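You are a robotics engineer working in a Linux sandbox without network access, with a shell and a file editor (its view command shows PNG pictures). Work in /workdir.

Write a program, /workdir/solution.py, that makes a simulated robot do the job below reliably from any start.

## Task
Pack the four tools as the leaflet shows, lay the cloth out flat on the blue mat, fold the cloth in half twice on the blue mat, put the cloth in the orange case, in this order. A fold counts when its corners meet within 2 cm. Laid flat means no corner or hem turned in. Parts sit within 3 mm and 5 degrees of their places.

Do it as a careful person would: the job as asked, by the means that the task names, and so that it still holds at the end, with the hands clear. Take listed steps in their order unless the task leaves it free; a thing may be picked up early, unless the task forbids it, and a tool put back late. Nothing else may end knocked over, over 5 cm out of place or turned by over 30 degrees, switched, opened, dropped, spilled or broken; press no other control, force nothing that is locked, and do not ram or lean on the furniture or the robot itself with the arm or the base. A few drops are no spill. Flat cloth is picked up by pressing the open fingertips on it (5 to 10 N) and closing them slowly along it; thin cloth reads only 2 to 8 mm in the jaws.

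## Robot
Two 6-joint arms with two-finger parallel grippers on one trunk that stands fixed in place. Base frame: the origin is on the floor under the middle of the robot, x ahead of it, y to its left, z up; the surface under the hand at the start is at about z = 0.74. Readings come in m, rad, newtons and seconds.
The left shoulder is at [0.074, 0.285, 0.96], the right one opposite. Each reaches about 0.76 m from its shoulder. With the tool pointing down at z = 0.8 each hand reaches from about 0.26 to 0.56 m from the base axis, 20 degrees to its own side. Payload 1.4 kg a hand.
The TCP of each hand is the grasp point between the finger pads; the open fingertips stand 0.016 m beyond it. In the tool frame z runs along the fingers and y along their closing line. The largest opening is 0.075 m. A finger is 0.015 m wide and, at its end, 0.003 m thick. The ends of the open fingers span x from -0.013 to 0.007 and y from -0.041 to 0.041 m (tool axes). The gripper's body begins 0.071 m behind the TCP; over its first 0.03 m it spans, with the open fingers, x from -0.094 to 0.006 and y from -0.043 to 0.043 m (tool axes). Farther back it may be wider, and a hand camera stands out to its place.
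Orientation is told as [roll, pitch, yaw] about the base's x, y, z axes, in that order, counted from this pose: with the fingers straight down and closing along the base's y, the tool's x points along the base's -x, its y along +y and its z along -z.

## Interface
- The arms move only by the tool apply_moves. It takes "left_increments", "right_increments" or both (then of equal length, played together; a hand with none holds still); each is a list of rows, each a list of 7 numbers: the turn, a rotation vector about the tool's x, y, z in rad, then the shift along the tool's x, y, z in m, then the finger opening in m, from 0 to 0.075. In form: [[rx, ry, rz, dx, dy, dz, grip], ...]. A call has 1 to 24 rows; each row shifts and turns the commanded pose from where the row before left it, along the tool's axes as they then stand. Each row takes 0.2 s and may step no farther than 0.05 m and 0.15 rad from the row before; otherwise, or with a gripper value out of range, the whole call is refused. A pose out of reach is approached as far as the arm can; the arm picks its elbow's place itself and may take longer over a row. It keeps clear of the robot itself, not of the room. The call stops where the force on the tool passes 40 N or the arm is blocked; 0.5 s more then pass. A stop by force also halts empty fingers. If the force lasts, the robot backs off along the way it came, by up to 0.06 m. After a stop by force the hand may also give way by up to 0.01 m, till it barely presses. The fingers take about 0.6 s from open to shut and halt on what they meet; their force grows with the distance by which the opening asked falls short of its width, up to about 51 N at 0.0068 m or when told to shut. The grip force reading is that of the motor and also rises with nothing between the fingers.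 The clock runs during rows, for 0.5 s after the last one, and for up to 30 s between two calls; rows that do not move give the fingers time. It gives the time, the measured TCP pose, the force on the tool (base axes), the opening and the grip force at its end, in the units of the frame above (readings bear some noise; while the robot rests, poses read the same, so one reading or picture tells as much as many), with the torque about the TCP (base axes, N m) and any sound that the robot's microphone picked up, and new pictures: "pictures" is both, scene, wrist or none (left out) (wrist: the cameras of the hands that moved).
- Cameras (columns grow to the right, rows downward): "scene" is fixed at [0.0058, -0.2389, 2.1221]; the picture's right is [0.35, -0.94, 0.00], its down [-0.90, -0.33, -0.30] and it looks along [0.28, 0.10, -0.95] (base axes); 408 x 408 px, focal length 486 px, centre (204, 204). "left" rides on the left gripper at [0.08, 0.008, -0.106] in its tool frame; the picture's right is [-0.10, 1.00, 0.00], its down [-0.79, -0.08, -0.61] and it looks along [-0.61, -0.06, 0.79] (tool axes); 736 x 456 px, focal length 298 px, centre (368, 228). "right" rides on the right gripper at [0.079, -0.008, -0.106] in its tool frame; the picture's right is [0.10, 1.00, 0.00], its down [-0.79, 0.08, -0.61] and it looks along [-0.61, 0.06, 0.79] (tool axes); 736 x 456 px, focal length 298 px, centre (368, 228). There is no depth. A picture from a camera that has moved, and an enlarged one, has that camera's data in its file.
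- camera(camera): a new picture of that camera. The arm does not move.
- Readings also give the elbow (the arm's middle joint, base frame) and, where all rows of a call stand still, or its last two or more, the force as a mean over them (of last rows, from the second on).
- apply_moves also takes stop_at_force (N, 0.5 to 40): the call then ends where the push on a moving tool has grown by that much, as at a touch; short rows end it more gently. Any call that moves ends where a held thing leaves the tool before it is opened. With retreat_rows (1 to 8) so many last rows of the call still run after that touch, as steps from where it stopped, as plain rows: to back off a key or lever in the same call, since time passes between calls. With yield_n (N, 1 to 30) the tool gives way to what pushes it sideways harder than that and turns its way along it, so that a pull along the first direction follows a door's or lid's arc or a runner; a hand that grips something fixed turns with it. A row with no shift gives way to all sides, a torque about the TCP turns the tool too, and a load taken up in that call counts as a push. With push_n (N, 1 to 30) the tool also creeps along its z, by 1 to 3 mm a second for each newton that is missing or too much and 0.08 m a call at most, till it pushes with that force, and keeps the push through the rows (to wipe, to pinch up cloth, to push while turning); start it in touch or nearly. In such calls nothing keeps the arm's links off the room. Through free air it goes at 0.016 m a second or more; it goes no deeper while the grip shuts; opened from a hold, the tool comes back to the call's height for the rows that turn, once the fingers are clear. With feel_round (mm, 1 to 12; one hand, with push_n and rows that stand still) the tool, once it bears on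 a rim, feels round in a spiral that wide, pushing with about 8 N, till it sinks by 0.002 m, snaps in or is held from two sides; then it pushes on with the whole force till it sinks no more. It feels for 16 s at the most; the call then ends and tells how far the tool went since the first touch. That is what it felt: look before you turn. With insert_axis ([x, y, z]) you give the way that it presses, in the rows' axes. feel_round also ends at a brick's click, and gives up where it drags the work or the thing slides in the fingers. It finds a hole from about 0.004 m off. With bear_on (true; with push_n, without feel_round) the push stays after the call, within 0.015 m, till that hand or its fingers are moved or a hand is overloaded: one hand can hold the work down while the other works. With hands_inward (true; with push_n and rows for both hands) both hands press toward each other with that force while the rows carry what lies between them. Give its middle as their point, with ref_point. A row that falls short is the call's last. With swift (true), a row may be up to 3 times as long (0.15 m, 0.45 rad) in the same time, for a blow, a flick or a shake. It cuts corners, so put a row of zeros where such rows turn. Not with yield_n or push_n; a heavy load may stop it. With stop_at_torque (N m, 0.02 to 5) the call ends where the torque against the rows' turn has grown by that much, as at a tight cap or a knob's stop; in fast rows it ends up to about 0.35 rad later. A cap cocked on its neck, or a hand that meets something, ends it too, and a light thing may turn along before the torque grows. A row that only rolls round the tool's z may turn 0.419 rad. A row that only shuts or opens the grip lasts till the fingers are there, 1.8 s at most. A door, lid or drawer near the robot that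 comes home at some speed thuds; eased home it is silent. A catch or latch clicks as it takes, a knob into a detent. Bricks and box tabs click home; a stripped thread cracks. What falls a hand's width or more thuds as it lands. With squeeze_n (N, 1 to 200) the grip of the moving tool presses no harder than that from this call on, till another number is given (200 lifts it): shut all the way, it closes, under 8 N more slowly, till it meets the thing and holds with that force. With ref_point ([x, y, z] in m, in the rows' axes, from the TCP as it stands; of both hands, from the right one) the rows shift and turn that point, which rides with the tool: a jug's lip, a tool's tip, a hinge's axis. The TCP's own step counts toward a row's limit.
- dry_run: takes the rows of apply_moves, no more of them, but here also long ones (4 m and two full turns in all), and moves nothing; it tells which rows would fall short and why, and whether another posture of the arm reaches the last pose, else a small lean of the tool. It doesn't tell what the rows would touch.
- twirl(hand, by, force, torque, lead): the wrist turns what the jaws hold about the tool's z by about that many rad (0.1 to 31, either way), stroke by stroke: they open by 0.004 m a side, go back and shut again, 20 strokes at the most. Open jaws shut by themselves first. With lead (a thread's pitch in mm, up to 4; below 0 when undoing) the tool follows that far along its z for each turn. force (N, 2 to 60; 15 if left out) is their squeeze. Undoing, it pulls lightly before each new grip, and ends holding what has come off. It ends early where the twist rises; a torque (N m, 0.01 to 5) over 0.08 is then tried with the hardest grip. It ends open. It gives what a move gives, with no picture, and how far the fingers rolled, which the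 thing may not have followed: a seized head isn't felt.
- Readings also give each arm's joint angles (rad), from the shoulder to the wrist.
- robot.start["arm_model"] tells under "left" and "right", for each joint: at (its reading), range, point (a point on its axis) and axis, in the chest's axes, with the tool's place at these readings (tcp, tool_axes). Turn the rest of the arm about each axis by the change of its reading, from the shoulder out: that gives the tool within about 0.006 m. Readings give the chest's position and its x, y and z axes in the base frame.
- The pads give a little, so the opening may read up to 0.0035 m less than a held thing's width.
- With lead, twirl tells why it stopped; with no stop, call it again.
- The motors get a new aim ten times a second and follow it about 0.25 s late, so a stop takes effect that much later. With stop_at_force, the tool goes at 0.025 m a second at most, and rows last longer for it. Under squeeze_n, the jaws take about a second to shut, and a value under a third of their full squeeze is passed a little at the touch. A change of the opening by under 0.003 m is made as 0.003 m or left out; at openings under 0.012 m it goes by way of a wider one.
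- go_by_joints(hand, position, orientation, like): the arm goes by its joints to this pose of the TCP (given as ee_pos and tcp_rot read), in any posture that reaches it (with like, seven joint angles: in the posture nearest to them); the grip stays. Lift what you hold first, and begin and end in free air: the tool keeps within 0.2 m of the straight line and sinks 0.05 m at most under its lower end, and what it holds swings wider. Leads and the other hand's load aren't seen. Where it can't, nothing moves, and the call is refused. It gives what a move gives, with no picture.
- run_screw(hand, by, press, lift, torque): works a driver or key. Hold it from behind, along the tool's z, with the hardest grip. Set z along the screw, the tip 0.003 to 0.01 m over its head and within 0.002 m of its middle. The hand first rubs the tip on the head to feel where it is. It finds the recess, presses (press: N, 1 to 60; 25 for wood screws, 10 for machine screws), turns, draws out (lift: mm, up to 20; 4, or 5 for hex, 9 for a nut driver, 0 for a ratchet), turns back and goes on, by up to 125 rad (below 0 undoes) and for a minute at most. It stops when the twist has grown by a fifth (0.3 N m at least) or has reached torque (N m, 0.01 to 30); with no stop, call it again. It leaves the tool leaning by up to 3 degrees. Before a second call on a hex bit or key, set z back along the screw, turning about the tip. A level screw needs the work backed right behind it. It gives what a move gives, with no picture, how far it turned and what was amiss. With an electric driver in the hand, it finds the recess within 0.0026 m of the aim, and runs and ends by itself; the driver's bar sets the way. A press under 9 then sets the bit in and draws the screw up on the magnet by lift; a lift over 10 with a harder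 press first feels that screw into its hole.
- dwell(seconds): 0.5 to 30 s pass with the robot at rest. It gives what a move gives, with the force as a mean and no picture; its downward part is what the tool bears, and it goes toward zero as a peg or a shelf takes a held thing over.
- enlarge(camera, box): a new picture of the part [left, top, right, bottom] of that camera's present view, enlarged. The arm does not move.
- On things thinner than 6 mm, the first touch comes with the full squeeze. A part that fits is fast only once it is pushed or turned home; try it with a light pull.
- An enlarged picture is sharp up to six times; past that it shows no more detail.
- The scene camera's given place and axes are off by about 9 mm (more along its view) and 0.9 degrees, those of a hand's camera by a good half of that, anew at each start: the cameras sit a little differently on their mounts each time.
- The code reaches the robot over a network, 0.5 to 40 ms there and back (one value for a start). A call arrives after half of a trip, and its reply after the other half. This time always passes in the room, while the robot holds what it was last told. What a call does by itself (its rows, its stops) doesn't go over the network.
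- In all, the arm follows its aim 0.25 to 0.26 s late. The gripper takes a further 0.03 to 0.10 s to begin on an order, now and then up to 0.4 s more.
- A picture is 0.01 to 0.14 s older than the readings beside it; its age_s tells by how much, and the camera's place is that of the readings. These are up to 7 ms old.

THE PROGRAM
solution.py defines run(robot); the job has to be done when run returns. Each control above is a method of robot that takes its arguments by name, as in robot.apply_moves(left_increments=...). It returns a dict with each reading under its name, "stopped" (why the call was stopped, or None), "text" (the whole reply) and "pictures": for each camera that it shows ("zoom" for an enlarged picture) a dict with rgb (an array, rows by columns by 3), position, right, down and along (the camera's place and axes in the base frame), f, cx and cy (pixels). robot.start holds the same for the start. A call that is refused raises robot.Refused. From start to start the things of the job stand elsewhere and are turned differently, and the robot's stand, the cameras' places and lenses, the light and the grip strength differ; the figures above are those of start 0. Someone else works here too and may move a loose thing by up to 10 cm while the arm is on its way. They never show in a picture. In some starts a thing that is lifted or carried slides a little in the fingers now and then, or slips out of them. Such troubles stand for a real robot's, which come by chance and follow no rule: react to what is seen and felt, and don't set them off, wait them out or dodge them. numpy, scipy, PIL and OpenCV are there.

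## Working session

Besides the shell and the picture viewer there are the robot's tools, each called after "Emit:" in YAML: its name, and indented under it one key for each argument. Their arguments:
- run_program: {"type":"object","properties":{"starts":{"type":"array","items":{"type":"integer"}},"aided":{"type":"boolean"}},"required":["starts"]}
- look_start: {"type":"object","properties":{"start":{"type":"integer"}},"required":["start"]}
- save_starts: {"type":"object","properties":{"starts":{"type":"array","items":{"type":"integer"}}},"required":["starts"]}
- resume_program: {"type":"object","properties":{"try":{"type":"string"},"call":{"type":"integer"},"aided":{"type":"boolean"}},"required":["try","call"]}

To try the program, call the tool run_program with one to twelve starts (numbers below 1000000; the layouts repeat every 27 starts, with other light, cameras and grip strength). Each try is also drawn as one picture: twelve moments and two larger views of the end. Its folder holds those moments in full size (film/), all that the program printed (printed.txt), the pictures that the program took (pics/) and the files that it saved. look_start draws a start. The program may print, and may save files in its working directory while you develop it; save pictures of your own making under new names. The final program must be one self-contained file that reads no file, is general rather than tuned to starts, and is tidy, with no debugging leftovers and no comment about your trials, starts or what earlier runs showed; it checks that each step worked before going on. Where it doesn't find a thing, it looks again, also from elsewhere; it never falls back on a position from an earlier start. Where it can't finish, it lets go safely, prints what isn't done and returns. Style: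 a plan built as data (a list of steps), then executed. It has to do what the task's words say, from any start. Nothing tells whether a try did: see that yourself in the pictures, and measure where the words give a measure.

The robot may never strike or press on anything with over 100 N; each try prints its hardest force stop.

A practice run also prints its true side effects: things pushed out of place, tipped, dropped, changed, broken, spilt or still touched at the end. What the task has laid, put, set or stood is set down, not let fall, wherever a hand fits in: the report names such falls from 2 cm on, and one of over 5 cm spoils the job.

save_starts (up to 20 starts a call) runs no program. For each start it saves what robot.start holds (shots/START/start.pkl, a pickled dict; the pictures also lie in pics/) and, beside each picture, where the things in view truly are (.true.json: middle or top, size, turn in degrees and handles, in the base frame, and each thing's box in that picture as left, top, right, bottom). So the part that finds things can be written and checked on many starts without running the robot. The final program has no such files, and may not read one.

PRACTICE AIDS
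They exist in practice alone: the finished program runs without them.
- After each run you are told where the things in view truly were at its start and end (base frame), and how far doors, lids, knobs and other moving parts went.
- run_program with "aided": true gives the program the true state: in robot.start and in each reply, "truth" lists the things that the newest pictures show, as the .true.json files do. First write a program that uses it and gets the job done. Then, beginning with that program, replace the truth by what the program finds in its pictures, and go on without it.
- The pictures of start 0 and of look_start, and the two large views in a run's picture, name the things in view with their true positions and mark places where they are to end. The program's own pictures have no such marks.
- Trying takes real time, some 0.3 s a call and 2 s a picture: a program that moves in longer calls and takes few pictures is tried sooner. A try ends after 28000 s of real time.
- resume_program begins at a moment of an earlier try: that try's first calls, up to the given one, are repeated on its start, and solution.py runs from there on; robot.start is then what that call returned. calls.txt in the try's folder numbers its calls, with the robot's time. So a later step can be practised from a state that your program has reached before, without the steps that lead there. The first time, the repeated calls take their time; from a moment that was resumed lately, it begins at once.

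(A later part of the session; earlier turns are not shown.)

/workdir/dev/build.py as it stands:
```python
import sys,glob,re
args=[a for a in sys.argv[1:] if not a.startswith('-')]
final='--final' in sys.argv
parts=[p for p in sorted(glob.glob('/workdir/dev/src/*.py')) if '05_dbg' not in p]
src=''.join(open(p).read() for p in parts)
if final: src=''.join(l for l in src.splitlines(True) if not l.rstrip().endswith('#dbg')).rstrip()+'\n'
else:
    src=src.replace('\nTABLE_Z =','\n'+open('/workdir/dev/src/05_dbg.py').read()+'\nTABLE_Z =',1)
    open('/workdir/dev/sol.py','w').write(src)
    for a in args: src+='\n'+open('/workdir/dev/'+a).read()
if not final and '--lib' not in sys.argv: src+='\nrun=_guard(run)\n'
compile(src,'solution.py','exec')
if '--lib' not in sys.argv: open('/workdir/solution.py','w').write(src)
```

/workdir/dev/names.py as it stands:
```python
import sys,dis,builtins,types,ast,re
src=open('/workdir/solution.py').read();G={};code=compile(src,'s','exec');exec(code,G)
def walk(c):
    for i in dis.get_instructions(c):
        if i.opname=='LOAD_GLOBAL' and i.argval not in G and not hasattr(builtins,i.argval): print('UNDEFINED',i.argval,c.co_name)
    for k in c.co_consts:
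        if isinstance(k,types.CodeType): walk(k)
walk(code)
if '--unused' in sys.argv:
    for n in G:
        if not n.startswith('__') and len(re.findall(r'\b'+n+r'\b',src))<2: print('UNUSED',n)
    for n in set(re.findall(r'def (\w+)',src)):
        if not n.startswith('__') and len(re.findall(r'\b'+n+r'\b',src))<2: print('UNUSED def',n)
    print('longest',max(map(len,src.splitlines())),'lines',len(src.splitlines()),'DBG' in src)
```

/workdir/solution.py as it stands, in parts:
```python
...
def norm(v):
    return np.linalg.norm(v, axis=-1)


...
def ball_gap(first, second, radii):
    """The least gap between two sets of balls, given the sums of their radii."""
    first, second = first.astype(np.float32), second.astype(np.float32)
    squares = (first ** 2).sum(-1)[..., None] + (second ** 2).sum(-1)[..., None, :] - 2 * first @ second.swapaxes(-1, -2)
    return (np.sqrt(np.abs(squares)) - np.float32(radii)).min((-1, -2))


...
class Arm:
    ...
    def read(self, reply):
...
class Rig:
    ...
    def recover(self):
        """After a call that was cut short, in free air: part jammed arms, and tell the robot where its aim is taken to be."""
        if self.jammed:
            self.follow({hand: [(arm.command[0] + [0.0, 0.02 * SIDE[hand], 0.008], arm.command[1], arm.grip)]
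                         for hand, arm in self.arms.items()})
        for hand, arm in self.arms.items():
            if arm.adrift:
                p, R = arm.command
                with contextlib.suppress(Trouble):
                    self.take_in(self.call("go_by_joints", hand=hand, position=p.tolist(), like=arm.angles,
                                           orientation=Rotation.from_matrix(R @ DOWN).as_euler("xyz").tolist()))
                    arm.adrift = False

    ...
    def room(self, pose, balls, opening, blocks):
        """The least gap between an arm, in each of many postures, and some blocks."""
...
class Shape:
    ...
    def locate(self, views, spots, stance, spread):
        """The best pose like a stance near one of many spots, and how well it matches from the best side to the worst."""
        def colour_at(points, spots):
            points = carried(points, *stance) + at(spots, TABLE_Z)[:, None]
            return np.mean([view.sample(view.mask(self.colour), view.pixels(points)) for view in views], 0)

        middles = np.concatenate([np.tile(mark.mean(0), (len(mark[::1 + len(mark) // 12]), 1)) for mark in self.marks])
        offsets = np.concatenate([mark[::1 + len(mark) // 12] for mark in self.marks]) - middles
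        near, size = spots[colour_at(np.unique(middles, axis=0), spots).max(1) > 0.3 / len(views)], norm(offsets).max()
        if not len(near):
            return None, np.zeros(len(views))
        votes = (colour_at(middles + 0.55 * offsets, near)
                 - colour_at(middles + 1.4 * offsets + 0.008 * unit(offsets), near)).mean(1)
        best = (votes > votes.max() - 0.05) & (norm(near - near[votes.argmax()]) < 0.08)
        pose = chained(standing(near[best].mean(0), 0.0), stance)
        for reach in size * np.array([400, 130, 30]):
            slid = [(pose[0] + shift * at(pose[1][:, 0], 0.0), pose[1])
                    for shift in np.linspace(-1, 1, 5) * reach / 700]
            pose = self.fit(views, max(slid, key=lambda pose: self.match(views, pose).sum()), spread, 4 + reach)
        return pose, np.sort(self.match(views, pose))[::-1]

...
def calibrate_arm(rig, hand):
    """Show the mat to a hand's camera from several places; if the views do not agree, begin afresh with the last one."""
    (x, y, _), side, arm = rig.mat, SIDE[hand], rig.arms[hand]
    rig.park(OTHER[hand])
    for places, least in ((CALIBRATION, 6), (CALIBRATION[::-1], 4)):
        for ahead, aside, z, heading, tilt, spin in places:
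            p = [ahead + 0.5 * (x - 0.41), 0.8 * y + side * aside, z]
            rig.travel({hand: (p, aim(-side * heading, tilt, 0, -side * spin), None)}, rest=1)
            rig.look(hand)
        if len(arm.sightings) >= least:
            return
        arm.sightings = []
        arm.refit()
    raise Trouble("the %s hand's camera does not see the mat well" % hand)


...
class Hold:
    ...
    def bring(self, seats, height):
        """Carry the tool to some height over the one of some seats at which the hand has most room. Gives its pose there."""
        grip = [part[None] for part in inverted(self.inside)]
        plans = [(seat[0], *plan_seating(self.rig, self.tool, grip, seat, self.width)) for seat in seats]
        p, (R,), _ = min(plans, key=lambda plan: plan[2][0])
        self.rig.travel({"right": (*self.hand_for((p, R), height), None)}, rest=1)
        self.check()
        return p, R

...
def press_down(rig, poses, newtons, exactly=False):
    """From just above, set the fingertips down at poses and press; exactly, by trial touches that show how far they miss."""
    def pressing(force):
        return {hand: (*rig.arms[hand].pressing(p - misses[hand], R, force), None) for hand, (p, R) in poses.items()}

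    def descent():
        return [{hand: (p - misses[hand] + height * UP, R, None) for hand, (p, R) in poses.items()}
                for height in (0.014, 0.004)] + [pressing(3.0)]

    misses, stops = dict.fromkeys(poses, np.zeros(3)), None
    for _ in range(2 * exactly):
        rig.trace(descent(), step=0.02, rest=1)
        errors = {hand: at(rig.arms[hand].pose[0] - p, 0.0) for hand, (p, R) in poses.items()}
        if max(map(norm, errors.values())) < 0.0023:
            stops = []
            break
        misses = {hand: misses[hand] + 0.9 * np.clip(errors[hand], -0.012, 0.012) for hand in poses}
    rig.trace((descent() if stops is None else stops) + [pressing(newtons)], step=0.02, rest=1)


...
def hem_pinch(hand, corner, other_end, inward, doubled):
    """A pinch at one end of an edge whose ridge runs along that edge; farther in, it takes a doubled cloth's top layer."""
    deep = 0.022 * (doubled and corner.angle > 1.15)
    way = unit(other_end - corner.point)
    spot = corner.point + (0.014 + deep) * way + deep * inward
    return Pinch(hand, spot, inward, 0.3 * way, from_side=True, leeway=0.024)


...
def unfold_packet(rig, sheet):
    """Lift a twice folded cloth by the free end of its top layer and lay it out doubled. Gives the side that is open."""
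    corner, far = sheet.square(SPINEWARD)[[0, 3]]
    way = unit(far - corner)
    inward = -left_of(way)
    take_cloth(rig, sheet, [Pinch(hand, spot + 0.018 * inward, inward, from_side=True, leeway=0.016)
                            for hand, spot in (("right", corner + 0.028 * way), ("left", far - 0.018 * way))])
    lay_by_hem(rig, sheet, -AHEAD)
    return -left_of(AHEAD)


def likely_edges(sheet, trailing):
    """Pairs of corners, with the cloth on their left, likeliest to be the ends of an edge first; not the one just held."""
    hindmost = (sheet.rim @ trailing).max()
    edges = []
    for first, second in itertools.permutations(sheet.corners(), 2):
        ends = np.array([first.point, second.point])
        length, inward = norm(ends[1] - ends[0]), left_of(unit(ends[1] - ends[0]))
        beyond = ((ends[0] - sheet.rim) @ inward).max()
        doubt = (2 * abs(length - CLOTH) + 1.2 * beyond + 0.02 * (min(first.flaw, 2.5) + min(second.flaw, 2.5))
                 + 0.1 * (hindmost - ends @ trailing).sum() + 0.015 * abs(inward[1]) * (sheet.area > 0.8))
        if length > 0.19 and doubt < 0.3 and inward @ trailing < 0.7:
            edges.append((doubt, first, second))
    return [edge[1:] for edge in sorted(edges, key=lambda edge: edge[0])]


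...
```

```bash
cd /workdir/dev; python - <<'E'
import glob
R={"Lift a twice folded cloth by the free end of its top layer and lay it out doubled. Gives the side that is open.":"Lift a twice folded cloth by the free end of its top layer and lay it out doubled. Gives the open side.",
"The best pose like a stance near one of many spots, and how well it matches from the best side to the worst.":"The best pose like a stance near one of many spots, and how well it matches, from best side to worst.",
"A pinch at one end of an edge whose ridge runs along that edge; farther in, it takes a doubled cloth's top layer.":"A pinch at an edge's end whose ridge runs along that edge; farther in, it takes a doubled cloth's top layer.",
"Show the mat to a hand's camera from several places; if the views do not agree, begin afresh with the last one.":"Show the mat to a hand's camera from several places; if the views disagree, begin afresh with the last one.",
"After a call that was cut short, in free air: part jammed arms, and tell the robot where its aim is taken to be.":"After a call cut short, in free air: part jammed arms, and tell the robot where its aim is taken to be.",
"Pairs of corners, with the cloth on their left, likeliest to be the ends of an edge first; not the one just held.":"Pairs of corners, with the cloth on their left, likeliest to be an edge's ends first; not the one just held.",
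"From just above, set the fingertips down at poses and press; exactly, by trial touches that show how far they miss.":"From just above, set the fingertips down at poses and press; exactly, after touches that show their miss.",
"Carry the tool to some height over the one of some seats at which the hand has most room. Gives its pose there.":"Carry the tool to some height over the seat at which the hand has most room. Gives its pose there.",
"    squares = (first ** 2).sum(-1)[..., None] + (second ** 2).sum(-1)[..., None, :] - 2 * first @ second.swapaxes(-1, -2)":"    squares = ((first ** 2).sum(-1)[..., None] + (second ** 2).sum(-1)[..., None, :]\n               - 2 * first @ second.swapaxes(-1, -2))"}
for f in glob.glob('src/*.py'):
    s=open(f).read()
    for a,b in R.items(): s=s.replace(a,b)
    open(f,'w').write(s)
E
python build.py --lib; python build.py --final; python wrap.py; python names.py --unused; rm -rf src_077; cp -r src src_077; cp ../solution.py final_077.py; tail -12 mock.py | cut -c1-250; timeout 110 python -u mock.py 0 2>&1 | tail
```

```text
longest 120 lines 2647 False
    if ':' not in n: return Mock(int(n))
    r,c=n.split(':');m=Mock(int(r.split('start')[1])%27);st=pickle.load(open(f'/workdir/runs/{r}/state{int(c):04d}.pkl','rb'));m.T.update(st['truth'])
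    for h,d in st['arms'].items(): m.cmd[h]=d['command'];m.w[h]=d['grip'];m.arm[h].model=d['model'];m.arm[h].gain=d['gain'];m.arm[h].mount=d['mount'];m.start[h+'_ee_pos']=d['reading'][0]
    if os.environ.get('RECT'): x0,x1,y0,y1=map(float,os.environ['RECT'].split(','));m.T['cloth']=dict(m.T['cloth'],own_corners=[[x0,y0,.744],[x1,y0,.744],[x1,y1,.744],[x0,y1,.744]])
    if m.T['cloth']['lies_open']<0.35 and not os.environ.get('RECT'): m.T['cloth']=dict(m.T['cloth'],own_corners=S.at(S.place([*m.T['cloth']['centre'][:2],-0.785],S.rectangle([0.076,0.076])),0.744).tolist())
    if 0.45<m.T['cloth']['lies_open']<0.56: m.T['cloth']=dict(m.T['cloth'],own_corners=S.at(S.place([*m.T['cloth']['centre'][:2],0.96],S.rectangle([0.077,0.154])),0.744).tolist())
    m.start['time_s']=m.t=st.get('t',0);m.start['truth']=list(m.T.values());return m
if __name__=='__main__':
    os.makedirs('/tmp/mock',exist_ok=True);os.chdir('/tmp/mock')
    for n in sys.argv[1:]:
        for f in glob.glob('/tmp/mock/*'): os.remove(f)
        t=time.time();m=mock_of(n);runpy.run_path('/workdir/solution.py')['run'](m);print(n,'sim',round(m.t),'cpu',round(time.time()-t))
Could not draw the folded cloth straight: the cloth is not in view.
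Could not smooth the folded cloth: the hands have no room at the folded cloth.
```

Emit:
run_program:
  starts: [500,501,502,503,504,505,506,507,508,509,510,511]
  aided: false

```text
start 500: the program ran to its end; ended at 2016 s after 1188 calls; force stops 1, the hardest at 40 N; side effects: none; picture: runs/077_start500/film.png
truly, at the start (base frame, m): screen spray middle [0.587, -0.232, 0.793], turned 82.0 degrees; module puller middle [0.61, -0.447, 0.772], turned 7.0 degrees; dusting brush middle [0.395, -0.527, 0.785], turned 177.0 degrees; pocket torch middle [0.523, -0.391, 0.782], turned 93.0 degrees; cloth middle [0.394, 0.335, 0.762], its own corners [[0.285, 0.354, 0.751], [0.349, 0.307, 0.741], [0.45, 0.243, 0.742], [0.394, 0.404, 0.741]], 20% lying open; blue mat top [0.36, 0.01, 0.742], turned -90.0 degrees; orange case top [0.288, -0.325, 0.744], turned -90.0 degrees; service case middle [0.325, -0.325, 0.758], turned -90.0 degrees; brush holder middle [0.52, -0.295, 0.749], turned -90.0 degrees
truly, at the end (base frame, m): screen spray middle [0.429, -0.248, 0.797], turned 64.0 degrees; module puller middle [0.429, -0.306, 0.776], turned -90.0 degrees; dusting brush middle [0.427, -0.359, 0.789], turned 179.0 degrees; pocket torch middle [0.428, -0.404, 0.786], turned 28.0 degrees; cloth middle [0.285, -0.335, 0.749], its own corners [[0.208, -0.254, 0.747], [0.23, -0.25, 0.748], [0.233, -0.256, 0.754], [0.216, -0.265, 0.744]], 26% lying open; blue mat top [0.36, 0.01, 0.742], turned -90.0 degrees; orange case top [0.288, -0.325, 0.744], turned -90.0 degrees; brush holder middle [0.52, -0.295, 0.749], turned -90.0 degrees; service case middle [0.325, -0.325, 0.758], turned -90.0 degrees; scrap tray middle [0.38, 0.595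, 0.755], turned -90.0 degrees; case leaflet middle [0.722, -0.03, 0.873], turned -90.0 degrees
Could not smooth the folded cloth: the fold is not neat.
Could not check the first fold: the fold is not neat.
Could not check the second fold: the fold is not neat.
The corners of a fold may lie over 2 cm apart, and there is no time to fold afresh.
All done.

start 501: the program ran to its end; ended at 863 s after 544 calls; force stops 0; side effects: none; picture: runs/077_start501/film.png
truly, at the start (base frame, m): screen spray middle [0.414, -0.522, 0.793], turned 106.0 degrees; module puller middle [0.717, -0.384, 0.772], turned 157.0 degrees; dusting brush middle [0.506, -0.399, 0.785], turned -156.0 degrees; pocket torch middle [0.511, -0.227, 0.782], turned -91.0 degrees; cloth middle [0.39, 0.369, 0.76], its own corners [[0.28, 0.369, 0.748], [0.345, 0.346, 0.741], [0.482, 0.304, 0.741], [0.431, 0.493, 0.741]], 24% lying open; blue mat top [0.36, 0.01, 0.742], turned -90.0 degrees; orange case top [0.288, -0.325, 0.744], turned -90.0 degrees; service case middle [0.325, -0.325, 0.758], turned -90.0 degrees; brush holder middle [0.52, -0.295, 0.749], turned -90.0 degrees; case leaflet middle [0.697, -0.016, 0.873], turned -93.0 degrees
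truly, at the end (base frame, m): screen spray middle [0.429, -0.247, 0.797], turned -177.0 degrees; module puller middle [0.429, -0.305, 0.776], turned 90.0 degrees; dusting brush middle [0.429, -0.358, 0.789], turned -179.0 degrees; pocket torch middle [0.428, -0.404, 0.786], turned 177.0 degrees; cloth middle [0.284, -0.331, 0.748], its own corners [[0.216, -0.251, 0.745], [0.213, -0.251, 0.745], [0.218, -0.255, 0.754], [0.23, -0.251, 0.748]], 26% lying open; blue mat top [0.36, 0.01, 0.742], turned -90.0 degrees; orange case top [0.288, -0.325, 0.744], turned -90.0 degrees; service case middle [0.325, -0.325, 0.758], turned -90.0 degrees; brush holder middle [0.52, -0.295, 0.749], turned -90.0 degrees; scrap tray middle [0.38, 0.595, 0.755], turned -90.0 degrees
Could not check the first fold: the fold is not neat.
All done.

start 502: the program ran to its end; ended at 1546 s after 899 calls; force stops 0; side effects: none; picture: runs/077_start502/film.png
truly, at the start (base frame, m): screen spray middle [0.737, -0.293, 0.793], turned 53.0 degrees; module puller middle [0.635, -0.436, 0.772], turned -113.0 degrees; dusting brush middle [0.446, -0.508, 0.785], turned 60.0 degrees; pocket torch middle [0.631, -0.22, 0.782], turned 152.0 degrees; cloth middle [0.391, 0.344, 0.758], its own corners [[0.288, 0.414, 0.746], [0.319, 0.346, 0.742], [0.405, 0.233, 0.744], [0.478, 0.361, 0.78]], 26% lying open; blue mat top [0.41, 0.01, 0.742], turned -90.0 degrees; orange case top [0.338, -0.325, 0.744], turned -90.0 degrees; service case middle [0.375, -0.325, 0.758], turned -90.0 degrees; brush holder middle [0.57, -0.295, 0.749], turned -90.0 degrees
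truly, at the end (base frame, m): screen spray middle [0.479, -0.247, 0.797], turned 38.0 degrees; module puller middle [0.479, -0.305, 0.776], turned -90.0 degrees; dusting brush middle [0.478, -0.359, 0.789], turned -180.0 degrees; pocket torch middle [0.479, -0.405, 0.786], turned -146.0 degrees; cloth middle [0.333, -0.322, 0.747], its own corners [[0.265, -0.249, 0.745], [0.277, -0.259, 0.749], [0.26, -0.244, 0.749], [0.267, -0.246, 0.745]], 26% lying open; blue mat top [0.41, 0.01, 0.742], turned -90.0 degrees; orange case top [0.338, -0.325, 0.744], turned -90.0 degrees; brush holder middle [0.57, -0.295, 0.749], turned -90.0 degrees; service case middle [0.375, -0.325, 0.758], turned -90.0 degrees; scrap tray middle [0.43, 0.595, 0.755], turned -90.0 degrees; case leaflet middle [0.766, -0.038, 0.873], turned -91.0 degrees
Could not smooth the folded cloth: the fold is not neat.
All done.

start 503: the program ran to its end; ended at 2117 s after 1244 calls; force stops 2, the hardest at 40 N; side effects: none; picture: runs/077_start503/film.png
truly, at the start (base frame, m): screen spray middle [0.67, -0.183, 0.793], turned -32.0 degrees; module puller middle [0.637, -0.461, 0.772], turned 11.0 degrees; dusting brush middle [0.514, -0.168, 0.785], turned -16.0 degrees; pocket torch middle [0.54, -0.485, 0.782], turned 21.0 degrees; cloth middle [0.296, 0.383, 0.759], its own corners [[0.181, 0.414, 0.745], [0.226, 0.362, 0.742], [0.376, 0.317, 0.741], [0.405, 0.48, 0.741]], 27% lying open; blue mat top [0.36, 0.06, 0.742], turned -90.0 degrees; orange case top [0.288, -0.275, 0.744], turned -90.0 degrees; service case middle [0.325, -0.275, 0.758], turned -90.0 degrees; brush holder middle [0.52, -0.245, 0.749], turned -90.0 degrees
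truly, at the end (base frame, m): screen spray middle [0.427, -0.196, 0.797], turned -97.0 degrees; module puller middle [0.427, -0.255, 0.776], turned 90.0 degrees; cloth middle [0.481, 0.033, 0.751], its own corners [[0.331, -0.029, 0.743], [0.555, -0.012, 0.745], [0.51, 0.21, 0.743], [0.561, -0.072, 0.741]], 38% lying open; blue mat top [0.36, 0.06, 0.742], turned -90.0 degrees; orange case top [0.287, -0.275, 0.744], turned -90.0 degrees; brush holder middle [0.52, -0.245, 0.749], turned -90.0 degrees; case leaflet middle [0.716, 0.13, 0.873], turned -88.0 degrees; service case middle [0.324, -0.275, 0.758], turned -90.0 degrees
Could not check the first fold: the fold is not neat.
Could not check the first fold: the fold is not neat.
Could not check the second fold: the fold is not neat.
Could not check the first fold: the fold is not neat.
Could not check the first fold: the fold is not neat.
Could not fold the cloth again: the doubled cloth could not be pinched.
Could not check the first fold: the fold is not neat.
Could not check the second fold: the fold is not neat.
Could not lay the cloth out flat: the cloth does not lie flat.
Not done: lay the cloth out flat; fold the cloth once; check the first fold; fold the cloth again; smooth the folded cloth; draw the folded cloth straight; check the second fold; put the cloth in the case; check the cloth in the case; check the tools in the case.

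start 504: the program ran to its end; ended at 1994 s after 1266 calls; force stops 0; side effects: none; picture: runs/077_start504/film.png
truly, at the start (base frame, m): screen spray middle [0.688, -0.243, 0.793], turned 141.0 degrees; module puller middle [0.719, -0.446, 0.772], turned 101.0 degrees; dusting brush middle [0.484, -0.441, 0.785], turned -129.0 degrees; pocket torch middle [0.754, -0.255, 0.782], turned 16.0 degrees; cloth middle [0.519, 0.438, 0.756], its own corners [[0.39, 0.469, 0.741], [0.453, 0.433, 0.741], [0.59, 0.386, 0.741], [0.639, 0.541, 0.741]], 34% lying open; blue mat top [0.46, 0.06, 0.742], turned -90.0 degrees; orange case top [0.388, -0.275, 0.744], turned -90.0 degrees; service case middle [0.425, -0.275, 0.758], turned -90.0 degrees; brush holder middle [0.62, -0.245, 0.749], turned -90.0 degrees
truly, at the end (base frame, m): screen spray middle [0.536, -0.196, 0.797], turned 96.0 degrees; module puller middle [0.537, -0.255, 0.776], turned 90.0 degrees; dusting brush middle [0.536, -0.308, 0.789], turned 1.0 degrees; pocket torch middle [0.537, -0.355, 0.786], turned 11.0 degrees; cloth middle [0.395, -0.293, 0.748], its own corners [[0.317, -0.22, 0.746], [0.334, -0.221, 0.76], [0.336, -0.218, 0.761], [0.321, -0.225, 0.745]], 25% lying open; blue mat top [0.46, 0.06, 0.742], turned -90.0 degrees; orange case top [0.396, -0.274, 0.744], turned -90.0 degrees; service case middle [0.433, -0.274, 0.758], turned -90.0 degrees; brush holder middle [0.62, -0.245, 0.749], turned -90.0 degrees; scrap tray middle [0.48, 0.645, 0.755], turned -90.0 degrees; case leaflet middle [0.799, 0.032, 0.873], turned -90.0 degrees
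Could not fold the cloth again: the doubled cloth could not be pinched.
Could not check the first fold: the fold is not neat.
Could not fold the cloth again: the doubled cloth could not be pinched.
Could not check the first fold: the fold is not neat.
Could not fold the cloth again: the doubled cloth could not be pinched.
Could not check the first fold: the fold is not neat.
All done.

start 505: the program ran to its end; ended at 2107 s after 1241 calls; force stops 0; side effects: none; picture: runs/077_start505/film.png
truly, at the start (base frame, m): screen spray middle [0.516, -0.312, 0.793], turned 119.0 degrees; module puller middle [0.67, -0.451, 0.772], turned 154.0 degrees; dusting brush middle [0.629, -0.616, 0.785], turned -130.0 degrees; pocket torch middle [0.621, -0.359, 0.782], turned -44.0 degrees; cloth middle [0.374, 0.294, 0.762], its own corners [[0.271, 0.285, 0.75], [0.329, 0.274, 0.741], [0.466, 0.254, 0.741], [0.373, 0.389, 0.741]], 21% lying open; blue mat top [0.36, -0.09, 0.742], turned -90.0 degrees; orange case top [0.288, -0.425, 0.744], turned -90.0 degrees; service case middle [0.325, -0.425, 0.758], turned -90.0 degrees; brush holder middle [0.52, -0.395, 0.749], turned -90.0 degrees
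truly, at the end (base frame, m): screen spray middle [0.429, -0.347, 0.797], turned 42.0 degrees; module puller middle [0.429, -0.405, 0.776], turned -90.0 degrees; dusting brush middle [0.428, -0.458, 0.789], turned 0.0 degrees; cloth middle [0.379, -0.053, 0.744], its own corners [[0.461, -0.204, 0.745], [0.219, -0.022, 0.746], [0.209, -0.016, 0.745], [0.465, -0.203, 0.744]], 51% lying open; blue mat top [0.36, -0.09, 0.742], turned -90.0 degrees; orange case top [0.288, -0.425, 0.744], turned -90.0 degrees; case leaflet middle [0.707, -0.083, 0.873], turned -90.0 degrees; service case middle [0.325, -0.425, 0.758], turned -90.0 degrees; brush holder middle [0.52, -0.395, 0.749], turned -90.0 degrees; scrap tray middle [0.38, 0.495, 0.755], turned -90.0 degrees
Could not fold the cloth again: the doubled cloth could not be pinched.
Could not check the first fold: the fold is not neat.
Could not check the first fold: the fold is not neat.
Could not check the first fold: the fold is not neat.
Could not fold the cloth again: the fingers find no footing at the cloth's rim.
Could not fold the cloth again: the fingers find no footing at the cloth's rim.
Not done: fold the cloth again; smooth the folded cloth; draw the folded cloth straight; check the second fold; put the cloth in the case; check the cloth in the case; check the tools in the case.

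start 506: the program ran to its end; ended at 240 s after 83 calls; force stops 0; side effects: none; picture: runs/077_start506/film.png
truly, at the start (base frame, m): screen spray middle [0.657, -0.333, 0.793], turned -173.0 degrees; module puller middle [0.599, -0.42, 0.772], turned -114.0 degrees; dusting brush middle [0.632, -0.269, 0.785], turned -93.0 degrees; pocket torch middle [0.568, -0.361, 0.782], turned 0.0 degrees; cloth middle [0.434, 0.371, 0.762], its own corners [[0.336, 0.414, 0.744], [0.384, 0.359, 0.741], [0.448, 0.252, 0.741], [0.462, 0.471, 0.741]], 21% lying open; blue mat top [0.41, 0.01, 0.742], turned -90.0 degrees; orange case top [0.338, -0.325, 0.744], turned -90.0 degrees; service case middle [0.375, -0.325, 0.758], turned -90.0 degrees; brush holder middle [0.57, -0.295, 0.749], turned -90.0 degrees
truly, at the end (base frame, m): screen spray middle [0.657, -0.333, 0.793], turned -173.0 degrees; module puller middle [0.599, -0.42, 0.772], turned -114.0 degrees; dusting brush middle [0.632, -0.269, 0.785], turned -93.0 degrees; pocket torch middle [0.568, -0.361, 0.782], turned 0.0 degrees; cloth middle [0.434, 0.371, 0.762], its own corners [[0.336, 0.414, 0.744], [0.384, 0.359, 0.741], [0.448, 0.252, 0.741], [0.462, 0.471, 0.741]], 21% lying open; blue mat top [0.41, 0.01, 0.742], turned -90.0 degrees; orange case top [0.338, -0.325, 0.744], turned -90.0 degrees; service case middle [0.375, -0.325, 0.758], turned -90.0 degrees; brush holder middle [0.57, -0.295, 0.749], turned -90.0 degrees; scrap tray middle [0.43, 0.595, 0.755], turned -90.0 degrees; hood knob middle [0.425, 0.83, 0.836], turned -90.0 degrees
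Could not find the tools: not to be seen: screen spray.
Could not find the tools: not to be seen: screen spray.
Could not find the tools: not to be seen: screen spray.
Not done: find the tools; pack the screen spray; pack the module puller; pack the dusting brush; pack the pocket torch; lay the cloth out flat; fold the cloth once; check the first fold; fold the cloth again; smooth the folded cloth; draw the folded cloth straight; check the second fold; put the cloth in the case; check the cloth in the case; check the tools in the case.

start 507: the program ran to its end; ended at 1871 s after 1054 calls; force stops 0; side effects: none; picture: runs/077_start507/film.png
truly, at the start (base frame, m): screen spray middle [0.677, -0.191, 0.793], turned -82.0 degrees; module puller middle [0.771, -0.362, 0.772], turned -9.0 degrees; dusting brush middle [0.511, -0.464, 0.785], turned 25.0 degrees; pocket torch middle [0.724, -0.267, 0.782], turned -36.0 degrees; cloth middle [0.405, 0.409, 0.759], its own corners [[0.278, 0.442, 0.745], [0.349, 0.39, 0.741], [0.469, 0.353, 0.741], [0.425, 0.484, 0.752]], 26% lying open; blue mat top [0.46, 0.06, 0.742], turned -90.0 degrees; orange case top [0.388, -0.275, 0.744], turned -90.0 degrees; service case middle [0.425, -0.275, 0.758], turned -90.0 degrees; brush holder middle [0.62, -0.245, 0.749], turned -90.0 degrees
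truly, at the end (base frame, m): screen spray middle [0.579, -0.233, 0.797], turned -148.0 degrees; module puller middle [0.567, -0.29, 0.776], turned 77.0 degrees; dusting brush middle [0.554, -0.343, 0.789], turned -13.0 degrees; pocket torch middle [0.544, -0.387, 0.786], turned -130.0 degrees; cloth middle [0.436, -0.29, 0.748], its own corners [[0.364, -0.221, 0.745], [0.386, -0.196, 0.748], [0.374, -0.205, 0.745], [0.386, -0.206, 0.744]], 27% lying open; blue mat top [0.46, 0.06, 0.742], turned -90.0 degrees; orange case top [0.425, -0.277, 0.744], turned -103.0 degrees; service case middle [0.461, -0.286, 0.758], turned -103.0 degrees; brush holder middle [0.637, -0.259, 0.749], turned -103.0 degrees
Could not check the first fold: the fold is not neat.
Could not check the second fold: the fold is not neat.
Could not check the second fold: the fold is not neat.
All done.

start 508: the program ran to its end; ended at 1669 s after 1051 calls; force stops 0; side effects: none; picture: runs/077_start508/film.png
truly, at the start (base frame, m): screen spray middle [0.534, -0.602, 0.793], turned 158.0 degrees; module puller middle [0.628, -0.546, 0.772], turned -159.0 degrees; dusting brush middle [0.564, -0.457, 0.785], turned 24.0 degrees; pocket torch middle [0.606, -0.399, 0.782], turned 108.0 degrees; cloth middle [0.333, 0.251, 0.763], its own corners [[0.256, 0.331, 0.742], [0.29, 0.271, 0.74], [0.358, 0.16, 0.742], [0.368, 0.308, 0.741]], 18% lying open; blue mat top [0.36, -0.09, 0.742], turned -90.0 degrees; orange case top [0.288, -0.425, 0.744], turned -90.0 degrees; service case middle [0.325, -0.425, 0.758], turned -90.0 degrees; brush holder middle [0.52, -0.395, 0.749], turned -90.0 degrees; case leaflet middle [0.689, -0.146, 0.873], turned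 -97.0 degrees
truly, at the end (base frame, m): screen spray middle [0.429, -0.347, 0.797], turned 121.0 degrees; module puller middle [0.428, -0.405, 0.776], turned -90.0 degrees; dusting brush middle [0.428, -0.459, 0.789], turned 0.0 degrees; pocket torch middle [0.429, -0.505, 0.786], turned 105.0 degrees; cloth middle [0.28, -0.43, 0.749], its own corners [[0.21, -0.361, 0.748], [0.212, -0.353, 0.745], [0.21, -0.348, 0.751], [0.213, -0.353, 0.753]], 24% lying open; blue mat top [0.36, -0.09, 0.742], turned -90.0 degrees; orange case top [0.288, -0.425, 0.744], turned -90.0 degrees; brush holder middle [0.52, -0.395, 0.749], turned -90.0 degrees; service case middle [0.325, -0.425, 0.758], turned -90.0 degrees; scrap tray middle [0.38, 0.495, 0.755], turned -90.0 degrees; case leaflet middle [0.689, -0.146, 0.873], turned -97.0 degrees
Could not fold the cloth again: the doubled cloth could not be pinched.
Could not check the first fold: the fold is not neat.
Could not fold the cloth again: the doubled cloth could not be pinched.
Could not check the first fold: the fold is not neat.
Could not fold the cloth again: the doubled cloth could not be pinched.
Could not check the first fold: the fold is not neat.
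Could not check the tools in the case: not in its pocket: screen spray.
Could not check the tools in the case: not in its pocket: screen spray.
Not done: check the tools in the case.

start 509: the program ran to its end; ended at 2119 s after 1268 calls; force stops 0; side effects: none; picture: runs/077_start509/film.png
truly, at the start (base frame, m): screen spray middle [0.633, -0.362, 0.793], turned 127.0 degrees; module puller middle [0.416, -0.48, 0.772], turned -17.0 degrees; dusting brush middle [0.629, -0.458, 0.785], turned 120.0 degrees; pocket torch middle [0.555, -0.366, 0.782], turned 77.0 degrees; cloth middle [0.424, 0.349, 0.757], its own corners [[0.296, 0.376, 0.742], [0.36, 0.335, 0.741], [0.488, 0.299, 0.741], [0.553, 0.45, 0.741]], 32% lying open; blue mat top [0.36, 0.01, 0.742], turned -90.0 degrees; orange case top [0.288, -0.325, 0.744], turned -90.0 degrees; service case middle [0.325, -0.325, 0.758], turned -90.0 degrees; brush holder middle [0.52, -0.295, 0.749], turned -90.0 degrees
truly, at the end (base frame, m): screen spray middle [0.429, -0.246, 0.797], turned 76.0 degrees; module puller middle [0.429, -0.305, 0.776], turned 90.0 degrees; dusting brush middle [0.429, -0.359, 0.789], turned 179.0 degrees; pocket torch middle [0.429, -0.404, 0.786], turned 13.0 degrees; cloth middle [0.325, 0.02, 0.745], its own corners [[0.142, -0.035, 0.741], [0.355, -0.135, 0.743], [0.527, 0.052, 0.749], [0.287, 0.228, 0.759]], 81% lying open; blue mat top [0.36, 0.01, 0.742], turned -90.0 degrees; orange case top [0.288, -0.325, 0.744], turned -90.0 degrees; service case middle [0.325, -0.325, 0.758], turned -90.0 degrees; brush holder middle [0.52, -0.295, 0.749], turned -90.0 degrees; scrap tray middle [0.38, 0.595, 0.755], turned -90.0 degrees
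Could not smooth the folded cloth: the fold is not neat.
Could not check the first fold: the fold is not neat.
Could not check the first fold: the fold is not neat.
Could not check the second fold: the fold is not neat.
Could not check the second fold: the fold is not neat.
Could not lay the cloth out flat: the cloth does not lie flat.
Not done: lay the cloth out flat; fold the cloth once; check the first fold; fold the cloth again; smooth the folded cloth; draw the folded cloth straight; check the second fold; put the cloth in the case; check the cloth in the case; check the tools in the case.

start 510: the program ran to its end; ended at 582 s after 383 calls; force stops 0; side effects: none; picture: runs/077_start510/film.png
truly, at the start (base frame, m): screen spray middle [0.551, -0.387, 0.793], turned 126.0 degrees; module puller middle [0.625, -0.238, 0.772], turned 83.0 degrees; dusting brush middle [0.664, -0.347, 0.785], turned -76.0 degrees; pocket torch middle [0.454, -0.479, 0.782], turned 60.0 degrees; cloth middle [0.367, 0.409, 0.761], its own corners [[0.255, 0.433, 0.749], [0.311, 0.387, 0.741], [0.437, 0.345, 0.741], [0.418, 0.51, 0.743]], 23% lying open; blue mat top [0.36, 0.06, 0.742], turned -90.0 degrees; orange case top [0.288, -0.275, 0.744], turned -90.0 degrees; service case middle [0.325, -0.275, 0.758], turned -90.0 degrees; brush holder middle [0.52, -0.245, 0.749], turned -90.0 degrees; case leaflet middle [0.699, 0.057, 0.873], turned -96.0 degrees
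truly, at the end (base frame, m): screen spray middle [0.428, -0.196, 0.797], turned -145.0 degrees; module puller middle [0.429, -0.255, 0.776], turned 90.0 degrees; dusting brush middle [0.427, -0.309, 0.789], turned 0.0 degrees; pocket torch middle [0.427, -0.355, 0.786], turned 116.0 degrees; cloth middle [0.285, -0.289, 0.748], its own corners [[0.217, -0.206, 0.746], [0.223, -0.218, 0.744], [0.217, -0.218, 0.746], [0.215, -0.203, 0.745]], 25% lying open; blue mat top [0.36, 0.06, 0.742], turned -90.0 degrees; orange case top [0.288, -0.275, 0.744], turned -90.0 degrees; brush holder middle [0.52, -0.245, 0.749], turned -90.0 degrees; service case middle [0.325, -0.275, 0.758], turned -90.0 degrees; scrap tray middle [0.38, 0.645, 0.755], turned -90.0 degrees; case leaflet middle [0.699, 0.057, 0.873], turned -96.0 degrees
All done.

start 511: the program ran to its end; ended at 454 s after 320 calls; force stops 0; side effects: none; picture: runs/077_start511/film.png
truly, at the start (base frame, m): screen spray middle [0.729, -0.4, 0.793], turned 149.0 degrees; module puller middle [0.536, -0.54, 0.772], turned 120.0 degrees; dusting brush middle [0.585, -0.384, 0.785], turned -17.0 degrees; pocket torch middle [0.596, -0.29, 0.782], turned 98.0 degrees; cloth middle [0.357, 0.32, 0.757], its own corners [[0.227, 0.315, 0.745], [0.3, 0.292, 0.74], [0.446, 0.263, 0.743], [0.423, 0.455, 0.741]], 33% lying open; blue mat top [0.36, -0.04, 0.742], turned -90.0 degrees; orange case top [0.288, -0.375, 0.744], turned -90.0 degrees; service case middle [0.325, -0.375, 0.758], turned -90.0 degrees; brush holder middle [0.52, -0.345, 0.749], turned -90.0 degrees; case leaflet middle [0.689, -0.037, 0.873], turned -91.0 degrees
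truly, at the end (base frame, m): screen spray middle [0.429, -0.298, 0.797], turned 147.0 degrees; module puller middle [0.427, -0.356, 0.776], turned 90.0 degrees; dusting brush middle [0.361, -0.13, 0.787], turned 45.0 degrees; pocket torch middle [0.596, -0.29, 0.782], turned 98.0 degrees; cloth middle [0.357, 0.32, 0.757], its own corners [[0.227, 0.315, 0.745], [0.3, 0.292, 0.74], [0.446, 0.263, 0.743], [0.423, 0.455, 0.741]], 33% lying open; blue mat top [0.36, -0.04, 0.742], turned -90.0 degrees; orange case top [0.288, -0.375, 0.744], turned -90.0 degrees; scrap tray middle [0.38, 0.545, 0.755], turned -90.0 degrees; service case middle [0.325, -0.375, 0.758], turned -90.0 degrees; brush holder middle [0.52, -0.345, 0.749], turned -90.0 degrees; case leaflet middle [0.689, -0.037, 0.873], turned -91.0 degrees; sending box hood middle [0.375, 0.78, 0.787], turned -90.0 degrees; sending box middle [0.375, 0.78, 0.788], turned -90.0 degrees
Could not pack the dusting brush: the dusting brush could not be packed.
Could not pack the dusting brush: the dusting brush could not be packed.
Not done: pack the dusting brush; pack the pocket torch; lay the cloth out flat; fold the cloth once; check the first fold; fold the cloth again; smooth the folded cloth; draw the folded cloth straight; check the second fold; put the cloth in the case; check the cloth in the case; check the tools in the case.
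```

```bash
cd /workdir/dev; cmp ../solution.py final_077.py; ls ../runs/077_start506 ../runs/077_start506/pics | head -50; cat src/52_bench.py; python - <<'E'
import numpy as np,itertools
C={500:[[0.208,-0.254,0.747],[0.23,-0.25,0.748],[0.233,-0.256,0.754],[0.216,-0.265,0.744]],501:[[0.216,-0.251,0.745],[0.213,-0.251,0.745],[0.218,-0.255,0.754],[0.23,-0.251,0.748]],502:[[0.265,-0.249,0.745],[0.277,-0.259,0.749],[0.26,-0.244,0.749],[0.267,-0.246,0.745]],504:[[0.317,-0.22,0.746],[0.334,-0.221,0.76],[0.336,-0.218,0.761],[0.321,-0.225,0.745]],507:[[0.364,-0.221,0.745],[0.386,-0.196,0.748],[0.374,-0.205,0.745],[0.386,-0.206,0.744]],508:[[0.21,-0.361,0.748],[0.212,-0.353,0.745],[0.21,-0.348,0.751],[0.213,-0.353,0.753]],510:[[0.217,-0.206,0.746],[0.223,-0.218,0.744],[0.217,-0.218,0.746],[0.215,-0.203,0.745]]}
for k,c in C.items():
    c=np.array(c)*1000;print(k,round(max(np.linalg.norm((a-b)[:2]) for a in c for b in c)),round(max(np.linalg.norm(a-b) for a in c for b in c)))
E
```

```text
../runs/077_start506:
calls.txt
film
film.png
pics
printed.txt
solution.py

../runs/077_start506/pics:
000_left.json
000_left.png
000_right.json
000_right.png
000_scene.json
000_scene.png
001_left.json
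001_left.png
002_right.json
002_right.png
005_left.json
005_left.png
008_left.json
008_left.png
010_left.json
010_left.png
013_left.json
013_left.png
015_left.json
015_left.png
017_left.json
017_left.png
021_right.json
021_right.png
024_right.json
024_right.png
026_right.json
026_right.png
029_right.json
029_right.png
031_right.json
031_right.png
033_right.json
033_right.png
037_right.json
037_right.png
039_right.json
039_right.png
043_right.json
043_right.png
046_right.json
# ------------------------------------------------------ getting to know the bench

# Places (x, y to the hand's side, z) and attitudes (heading, tilt, spin) from which the mat shows an arm's errors.
CALIBRATION = [(0.41, 0.04, 0.90, 0.27, 0.50, -0.08), (0.35, 0.15, 0.90, 1.16, 0.52, 0.67), (0.36, 0.34, 0.89, -0.09, -0.21, 0.60),
               (0.30, 0.19, 0.95, 1.44, -0.10, 0.42), (0.50, 0.26, 0.95, 0.73, 0.24, 0.95), (0.39, 0.30, 0.90, 1.43, 0.63, -0.62)]


def anchor(rig):
    """Shift the frame, which hangs on the mat's rough pose, so that the shoulders lie where the robot has them."""
    left, right = (arm.model[BASE_SHIFT] for arm in rig.arms.values())
    shift, yaw = -at(left + right, 0.0) / 2, (left - right)[0] / norm(shoulder("left") - shoulder("right"))
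    middle = (shoulder("left") + shoulder("right")) / 2
    move = middle + shift - rot_z(yaw) @ middle, rot_z(yaw)
    rig.mat = np.r_[chained(move, standing(rig.mat, 0.0))[0][:2], rig.mat[2] + yaw]
    for arm in rig.arms.values():
        arm.sightings = [(q, travel, *chained(move, (p, R)), *evidence) for q, travel, p, R, *evidence in arm.sightings]
        arm.refit()
    DBG.log("anchor", np.round(shift, 3), round(yaw, 3), np.round(rig.mat, 4))  #dbg


def fence(rig):
    """Keep the arms out of the walls and of the parts of the table that have not been looked at."""
    def block(middle, half, top, **options):
        return Block((*place(rig.mat, middle), rig.mat[2]), half, top, **options)

    rig.blocks = {"walls": [block((0, -1.112), (1.5, 0.5), 3.0), block((0.99, 0), (0.5, 1.5), 3.0)],
                  "far left": [block((0, 0.62), (0.12, 0.1), 0.77), block((0, 0.9), (0.2, 0.16), 0.86)],
                  "holder": [block((0.16, -0.305), (0.022, 0.034), 0.758)],
                  LEAFLET.name: [block((0.32, 0), (0.1, 0.33), LEAFLET_TOP, lean=0.55)],
                  "unseen": [block((0.2, -0.45), (0.25, 0.24), 0.85)]}


def calibrate_arm(rig, hand):
    """Show the mat to a hand's camera from several places; if the views disagree, begin afresh with the last one."""
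    (x, y, _), side, arm = rig.mat, SIDE[hand], rig.arms[hand]
    rig.park(OTHER[hand])
    for places, least in ((CALIBRATION, 6), (CALIBRATION[::-1], 4)):
        for ahead, aside, z, heading, tilt, spin in places:
            p = [ahead + 0.5 * (x - 0.41), 0.8 * y + side * aside, z]
            rig.travel({hand: (p, aim(-side * heading, tilt, 0, -side * spin), None)}, rest=1)
            rig.look(hand)
        if len(arm.sightings) >= least:
            return
        arm.sightings = []
        arm.refit()
    raise Trouble("the %s hand's camera does not see the mat well" % hand)


def calibrate(rig):
    """Find the mat, and learn from views of it where the hands and their cameras truly are."""
    views = [View(picture) for picture in rig.robot.start["pictures"].values()]
    for hand in (*SIDE, None):
        rig.mat = find_mat(views)
        if rig.mat is not None:
            break
        if hand is None:
            raise Trouble("the mat is nowhere to be seen")
        rig.park(hand)
        views += [rig.look(hand), View(rig.call("camera", camera="scene")["pictures"]["scene"])]
    fence(rig)
    for hand in SIDE:
        rig.look(hand)
    for hand in SIDE:
        calibrate_arm(rig, hand)
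    anchor(rig)
    fence(rig)


def view_of(rig, view, shape, level=0.0, pose=None):
    """A view without what the known tools in front of a thing hide of it."""
    away = norm((pose or rig.poses[shape.name])[0][:2] - view.p[:2])
    front = [tool for tool in TOOLS if tool.name in rig.poses and tool is not shape
             and norm(rig.poses[tool.name][0][:2] - view.p[:2]) < away]
    return view.behind([carried(solid, *rig.poses[tool.name]) for tool in front for solid in tool.solids], level)


def search(rig, shapes, areas, least=2):
    """Look at parts of the table (middle, half size, height) till all the shapes are found. Gives poses and views."""
    views, poses, spots = [], {}, np.zeros((0, 2))
    rig.set_grip("right", 0.0)
    for middle, half, height in areas:
        sights = at(middle, TABLE_Z) + box(*[np.linspace(-h, h, 4) for h in half], (0, height))
        views.append(rig.survey("right", sights[sights[:, 0] > 0.19], (0.3, 0.55), upright=0.5, lowest=0.92,
                                away_from=[view.p for view in views[-3:]]))
        grid = middle + box(*[np.arange(-h - 0.08, h + 0.08, 0.005) for h in half], (0,))[:, :2]
        spots = np.unique(np.vstack([spots, np.round(grid / 0.005) * 0.005]), axis=0)
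        if len(views) >= least:
            poses.update({shape.name: shape.find(views, spots) for shape in shapes if poses.get(shape.name) is None})
            if all(pose is not None for pose in poses.values()):
                return poses, views
    raise Trouble("not to be seen: " + ", ".join(name for name, pose in poses.items() if pose is None))


def note_tool(rig, tool, pose):
    rig.poses[tool.name], rig.blocks[tool.name] = pose, tool.blocks(pose)


def note_case(rig, pose):
    rig.poses[CASE.name] = pose
    where = (*pose[0][:2], bearing(pose[1][:, 0]))
    rig.blocks[CASE.name] = [Block((*place(where, middle), where[2]), half, top) for middle, half, top in CASE_WALLS]
    for tool in TOOLS:
        if tool.name in rig.packed:
            note_tool(rig, tool, chained(pose, tool.pocket))


def find_leaflet(rig):
    p, R = search(rig, [LEAFLET], 5 * [(rig.mat[:2] + [0.33, 0.0], (0.09, 0.2), 0.15)])[0][LEAFLET.name]
    rig.blocks[LEAFLET.name] = [Block((*p[:2], bearing(R[:, 0])), LEAFLET_HALF, LEAFLET_TOP, radius=0.006, lean=LEAFLET_LEAN)]


def find_case(rig):
    poses, views = search(rig, [CASE], 5 * [(rig.mat[:2] + [-0.04, -0.34], (0.15, 0.13), 0.04)])
    note_case(rig, poses[CASE.name])
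    return views


def find_tools(rig):
    """Find the tools that are not yet packed, looking also where the next one was last, and on the mat."""
    tools = [tool for tool in TOOLS if tool.name not in rig.packed]
    bench, mat = (rig.mat[:2] + [0.16, -0.36], (0.28, 0.27), 0.08), (rig.mat[:2] + [0.05, -0.05], (0.2, 0.2), 0.08)
    last = [(rig.poses[tools[0].name][0][:2], (0.12, 0.12), 0.08)] * 2 if tools[0].name in rig.poses else []
    poses, views = search(rig, tools, last + 5 * [bench] + 2 * [mat], len(last) + 3)
    rig.poses.update(poses)
    for tool in tools:
        clear, (p, R) = [view_of(rig, view, tool) for view in views], poses[tool.name]
        fits = ([tool.fit(clear, standing(p, yaw), STANDING, 4.0) for yaw in tool.yaws] if is_upright((p, R))
                else [tool.fit(clear, (p, R), LYING, 4.0)])
        note_tool(rig, tool, max(fits, key=lambda pose: tool.match(clear, pose).sum()))
        DBG.log("refit", tool.name, np.round(tool.match(clear, rig.poses[tool.name]), 2), DBG.off(tool.name, rig.poses[tool.name]))  #dbg
    rig.blocks.pop("unseen", None)


500 25 26
501 17 17
502 23 23
504 19 24
507 33 33
508 13 13
510 17 17
```

```bash
cd /workdir/dev; sed -n 1,135p src/50_things.py
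```

```text
# -------------------------------------------------- the tools and their case

FLOOR_Z, FOAM_Z, RIM_Z = 0.744, 0.772, 0.776
STANDING = np.diag([0.02, 0.02, 0.0005, 0.001, 0.001, 0.5])
LYING = np.diag([0.02, 0.02, 0.002, 0.03, 0.03, 0.5])


def disc(radius):
    return radius * along(np.linspace(0, 2 * np.pi, 24, endpoint=False))


def prism(ring, low, high, taper=1.0):
    return np.vstack([at(ring, low), at(taper * ring, high)])


def rounded(solid, radius):
    return (solid[:, None] + radius * unit(box(*[(-1, 0, 1)] * 3))).reshape(-1, 3)


def standing(spot, yaw, z=TABLE_Z):
    return at(spot, z), rot_z(yaw)


def is_upright(pose):
    return pose[1][2, 2] > 0.9


def chained(first, second):
    """The pose that second, given in the frame of the pose first, has in the frame that first is given in."""
    return first[0] + turned(first[1], second[0]), first[1] @ second[1]


def inverted(pose):
    R = pose[1].swapaxes(-1, -2)
    return -turned(R, pose[0]), R


def beyond_hull(pixels, corners):
    """How far pixels lie outside the convex hull of some corners."""
    hull = corners[cv2.convexHull(corners.astype(np.float32), returnPoints=False)[:, 0]]
    normals = -left_of(unit(np.roll(hull, -1, 0) - hull))
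    return (pixels @ normals.T - (hull * normals).sum(1)).max(1)


class Shape:
    """A thing that is known by its colour.

    Each of its layers, from the bottom up, tells whether it has that colour, and shows where all its solids show.
    It stands at about one of its yaws, or lies in about one of its rests.
    """

    def __init__(self, name, colour, shade, layers, yaws, marks=None):
        self.name, self.colour, self.shade, self.layers, self.yaws = name, colour, np.array(shade, float), layers, yaws
        self.painted = [solids[0] for coloured, *solids in layers if coloured]
        self.marks, self.rests = self.painted if marks is None else marks, []

    def back_to_front(self, view, pose):
        return self.layers

    def beyond(self, view, pixels, pose):
        """How far pixels lie outside the coloured part."""
        distance = np.full(len(pixels), 1e3)
        for coloured, *solids in self.back_to_front(view, pose):
            solids = [np.maximum(carried(solid, *pose), [-9, -9, view.level]) for solid in solids]
            gap = np.max([beyond_hull(pixels, view.pixels(solid)) for solid in solids], 0)
            distance = np.minimum(distance, gap) if coloured else np.maximum(distance, -gap)
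        return distance

    def border(self, view):
        """The pixels at which the colour ends."""
        points, normals = outline(view.mask(self.colour) & ~view.blocked, 2, holes=True)
        offsets = np.arange(-3, 3.1, 0.5)
        line = points[:, None] + offsets[:, None] * normals[:, None]
        shift, _ = steepest(view.sample(view.rgb, line) @ self.shade, offsets)
        return (points + shift[:, None] * normals)[view.free(line).all(1)]

    def fit(self, views, pose, spread, reach=8.0):
        """The pose near a given one that fits the views best; the columns of spread are likely twists from it."""
        def moved(shares):
            twist = spread @ shares
            return pose[0] + twist[:3], exp_rot(twist[3:]) @ pose[1]

        def misfit(shares):
            return np.concatenate([self.beyond(view, border, moved(shares)) for view, border in zip(views, borders)])

        borders = [self.border(view) for view in views]
        borders = [border[np.abs(self.beyond(view, border, pose)) < 2.5 * reach] for view, border in zip(views, borders)]
        shares, prior = np.zeros(spread.shape[1]), np.eye(spread.shape[1])
        for scale in np.r_[np.geomspace(reach, 0.8, 8), 0.8, 0.8]:
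            errors = misfit(shares)
            slopes = np.array([misfit(shares + 0.02 * way) - errors for way in prior]).T / 0.02
            weights = 1 / (1 + (errors / scale) ** 2) ** 2 / (2 * scale) ** 2
            shares -= np.linalg.solve(slopes.T @ (slopes * weights[:, None]) + prior, slopes.T @ (weights * errors) + shares)
        return moved(shares)

    def match(self, views, pose):
        """How well the colour covers what it should in each view and nothing near it, from zero to one."""
        scores = []
        for view in views:
            corners = view.pixels(carried(np.vstack(self.painted), *pose))
            low, high = np.clip([corners.min(0) - 4, corners.max(0) + 4], 0, view.size)
            pixels = box(*np.linspace(low, high, 90).T, (0,))[:, :2]
            distance, seen = self.beyond(view, pixels, pose), view.sample(view.mask(self.colour), pixels) > 0.5
            near = view.free(pixels) & (distance < 8) & (np.abs(distance) > 0.7)
            scores.append((near & seen & (distance < 0)).sum() / max((near & (seen | (distance < 0))).sum(), 60))
        return np.array(scores)

    def locate(self, views, spots, stance, spread):
        """The best pose like a stance near one of many spots, and how well it matches, from best side to worst."""
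        def colour_at(points, spots):
            points = carried(points, *stance) + at(spots, TABLE_Z)[:, None]
            return np.mean([view.sample(view.mask(self.colour), view.pixels(points)) for view in views], 0)

        middles = np.concatenate([np.tile(mark.mean(0), (len(mark[::1 + len(mark) // 12]), 1)) for mark in self.marks])
        offsets = np.concatenate([mark[::1 + len(mark) // 12] for mark in self.marks]) - middles
        near, size = spots[colour_at(np.unique(middles, axis=0), spots).max(1) > 0.3 / len(views)], norm(offsets).max()
        if not len(near):
            return None, np.zeros(len(views))
        votes = (colour_at(middles + 0.55 * offsets, near) - colour_at(middles + 1.4 * offsets + 0.008 * unit(offsets), near)).mean(1)
        best = (votes > votes.max() - 0.05) & (norm(near - near[votes.argmax()]) < 0.08)
        pose = chained(standing(near[best].mean(0), 0.0), stance)
        for reach in size * np.array([400, 130, 30]):
            slid = [(pose[0] + shift * at(pose[1][:, 0], 0.0), pose[1]) for shift in np.linspace(-1, 1, 5) * reach / 700]
            pose = self.fit(views, max(slid, key=lambda pose: self.match(views, pose).sum()), spread, 4 + reach)
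        return pose, np.sort(self.match(views, pose))[::-1]

    def find(self, views, spots):
        """The thing's pose near one of many spots, or None if it is not seen well from two sides."""
        found = [self.locate(views, spots, standing((0, 0), yaw, 0.0), STANDING) for yaw in self.yaws]
        if max(scores[1] for _, scores in found) < 0.75:
            found += [(pose, 0.85 * scores) for pose, scores in (self.locate(views, spots, rest, LYING) for rest in self.rests)]
        pose, scores = max(found, key=lambda candidate: candidate[1].sum())
        DBG.log("find", self.name, pose and (np.round(scores, 2), round(pose[1][2, 2], 1), DBG.off(self.name, pose)))  #dbg
        return pose if scores[0] > 0.65 and scores[1] > 0.55 else None
```

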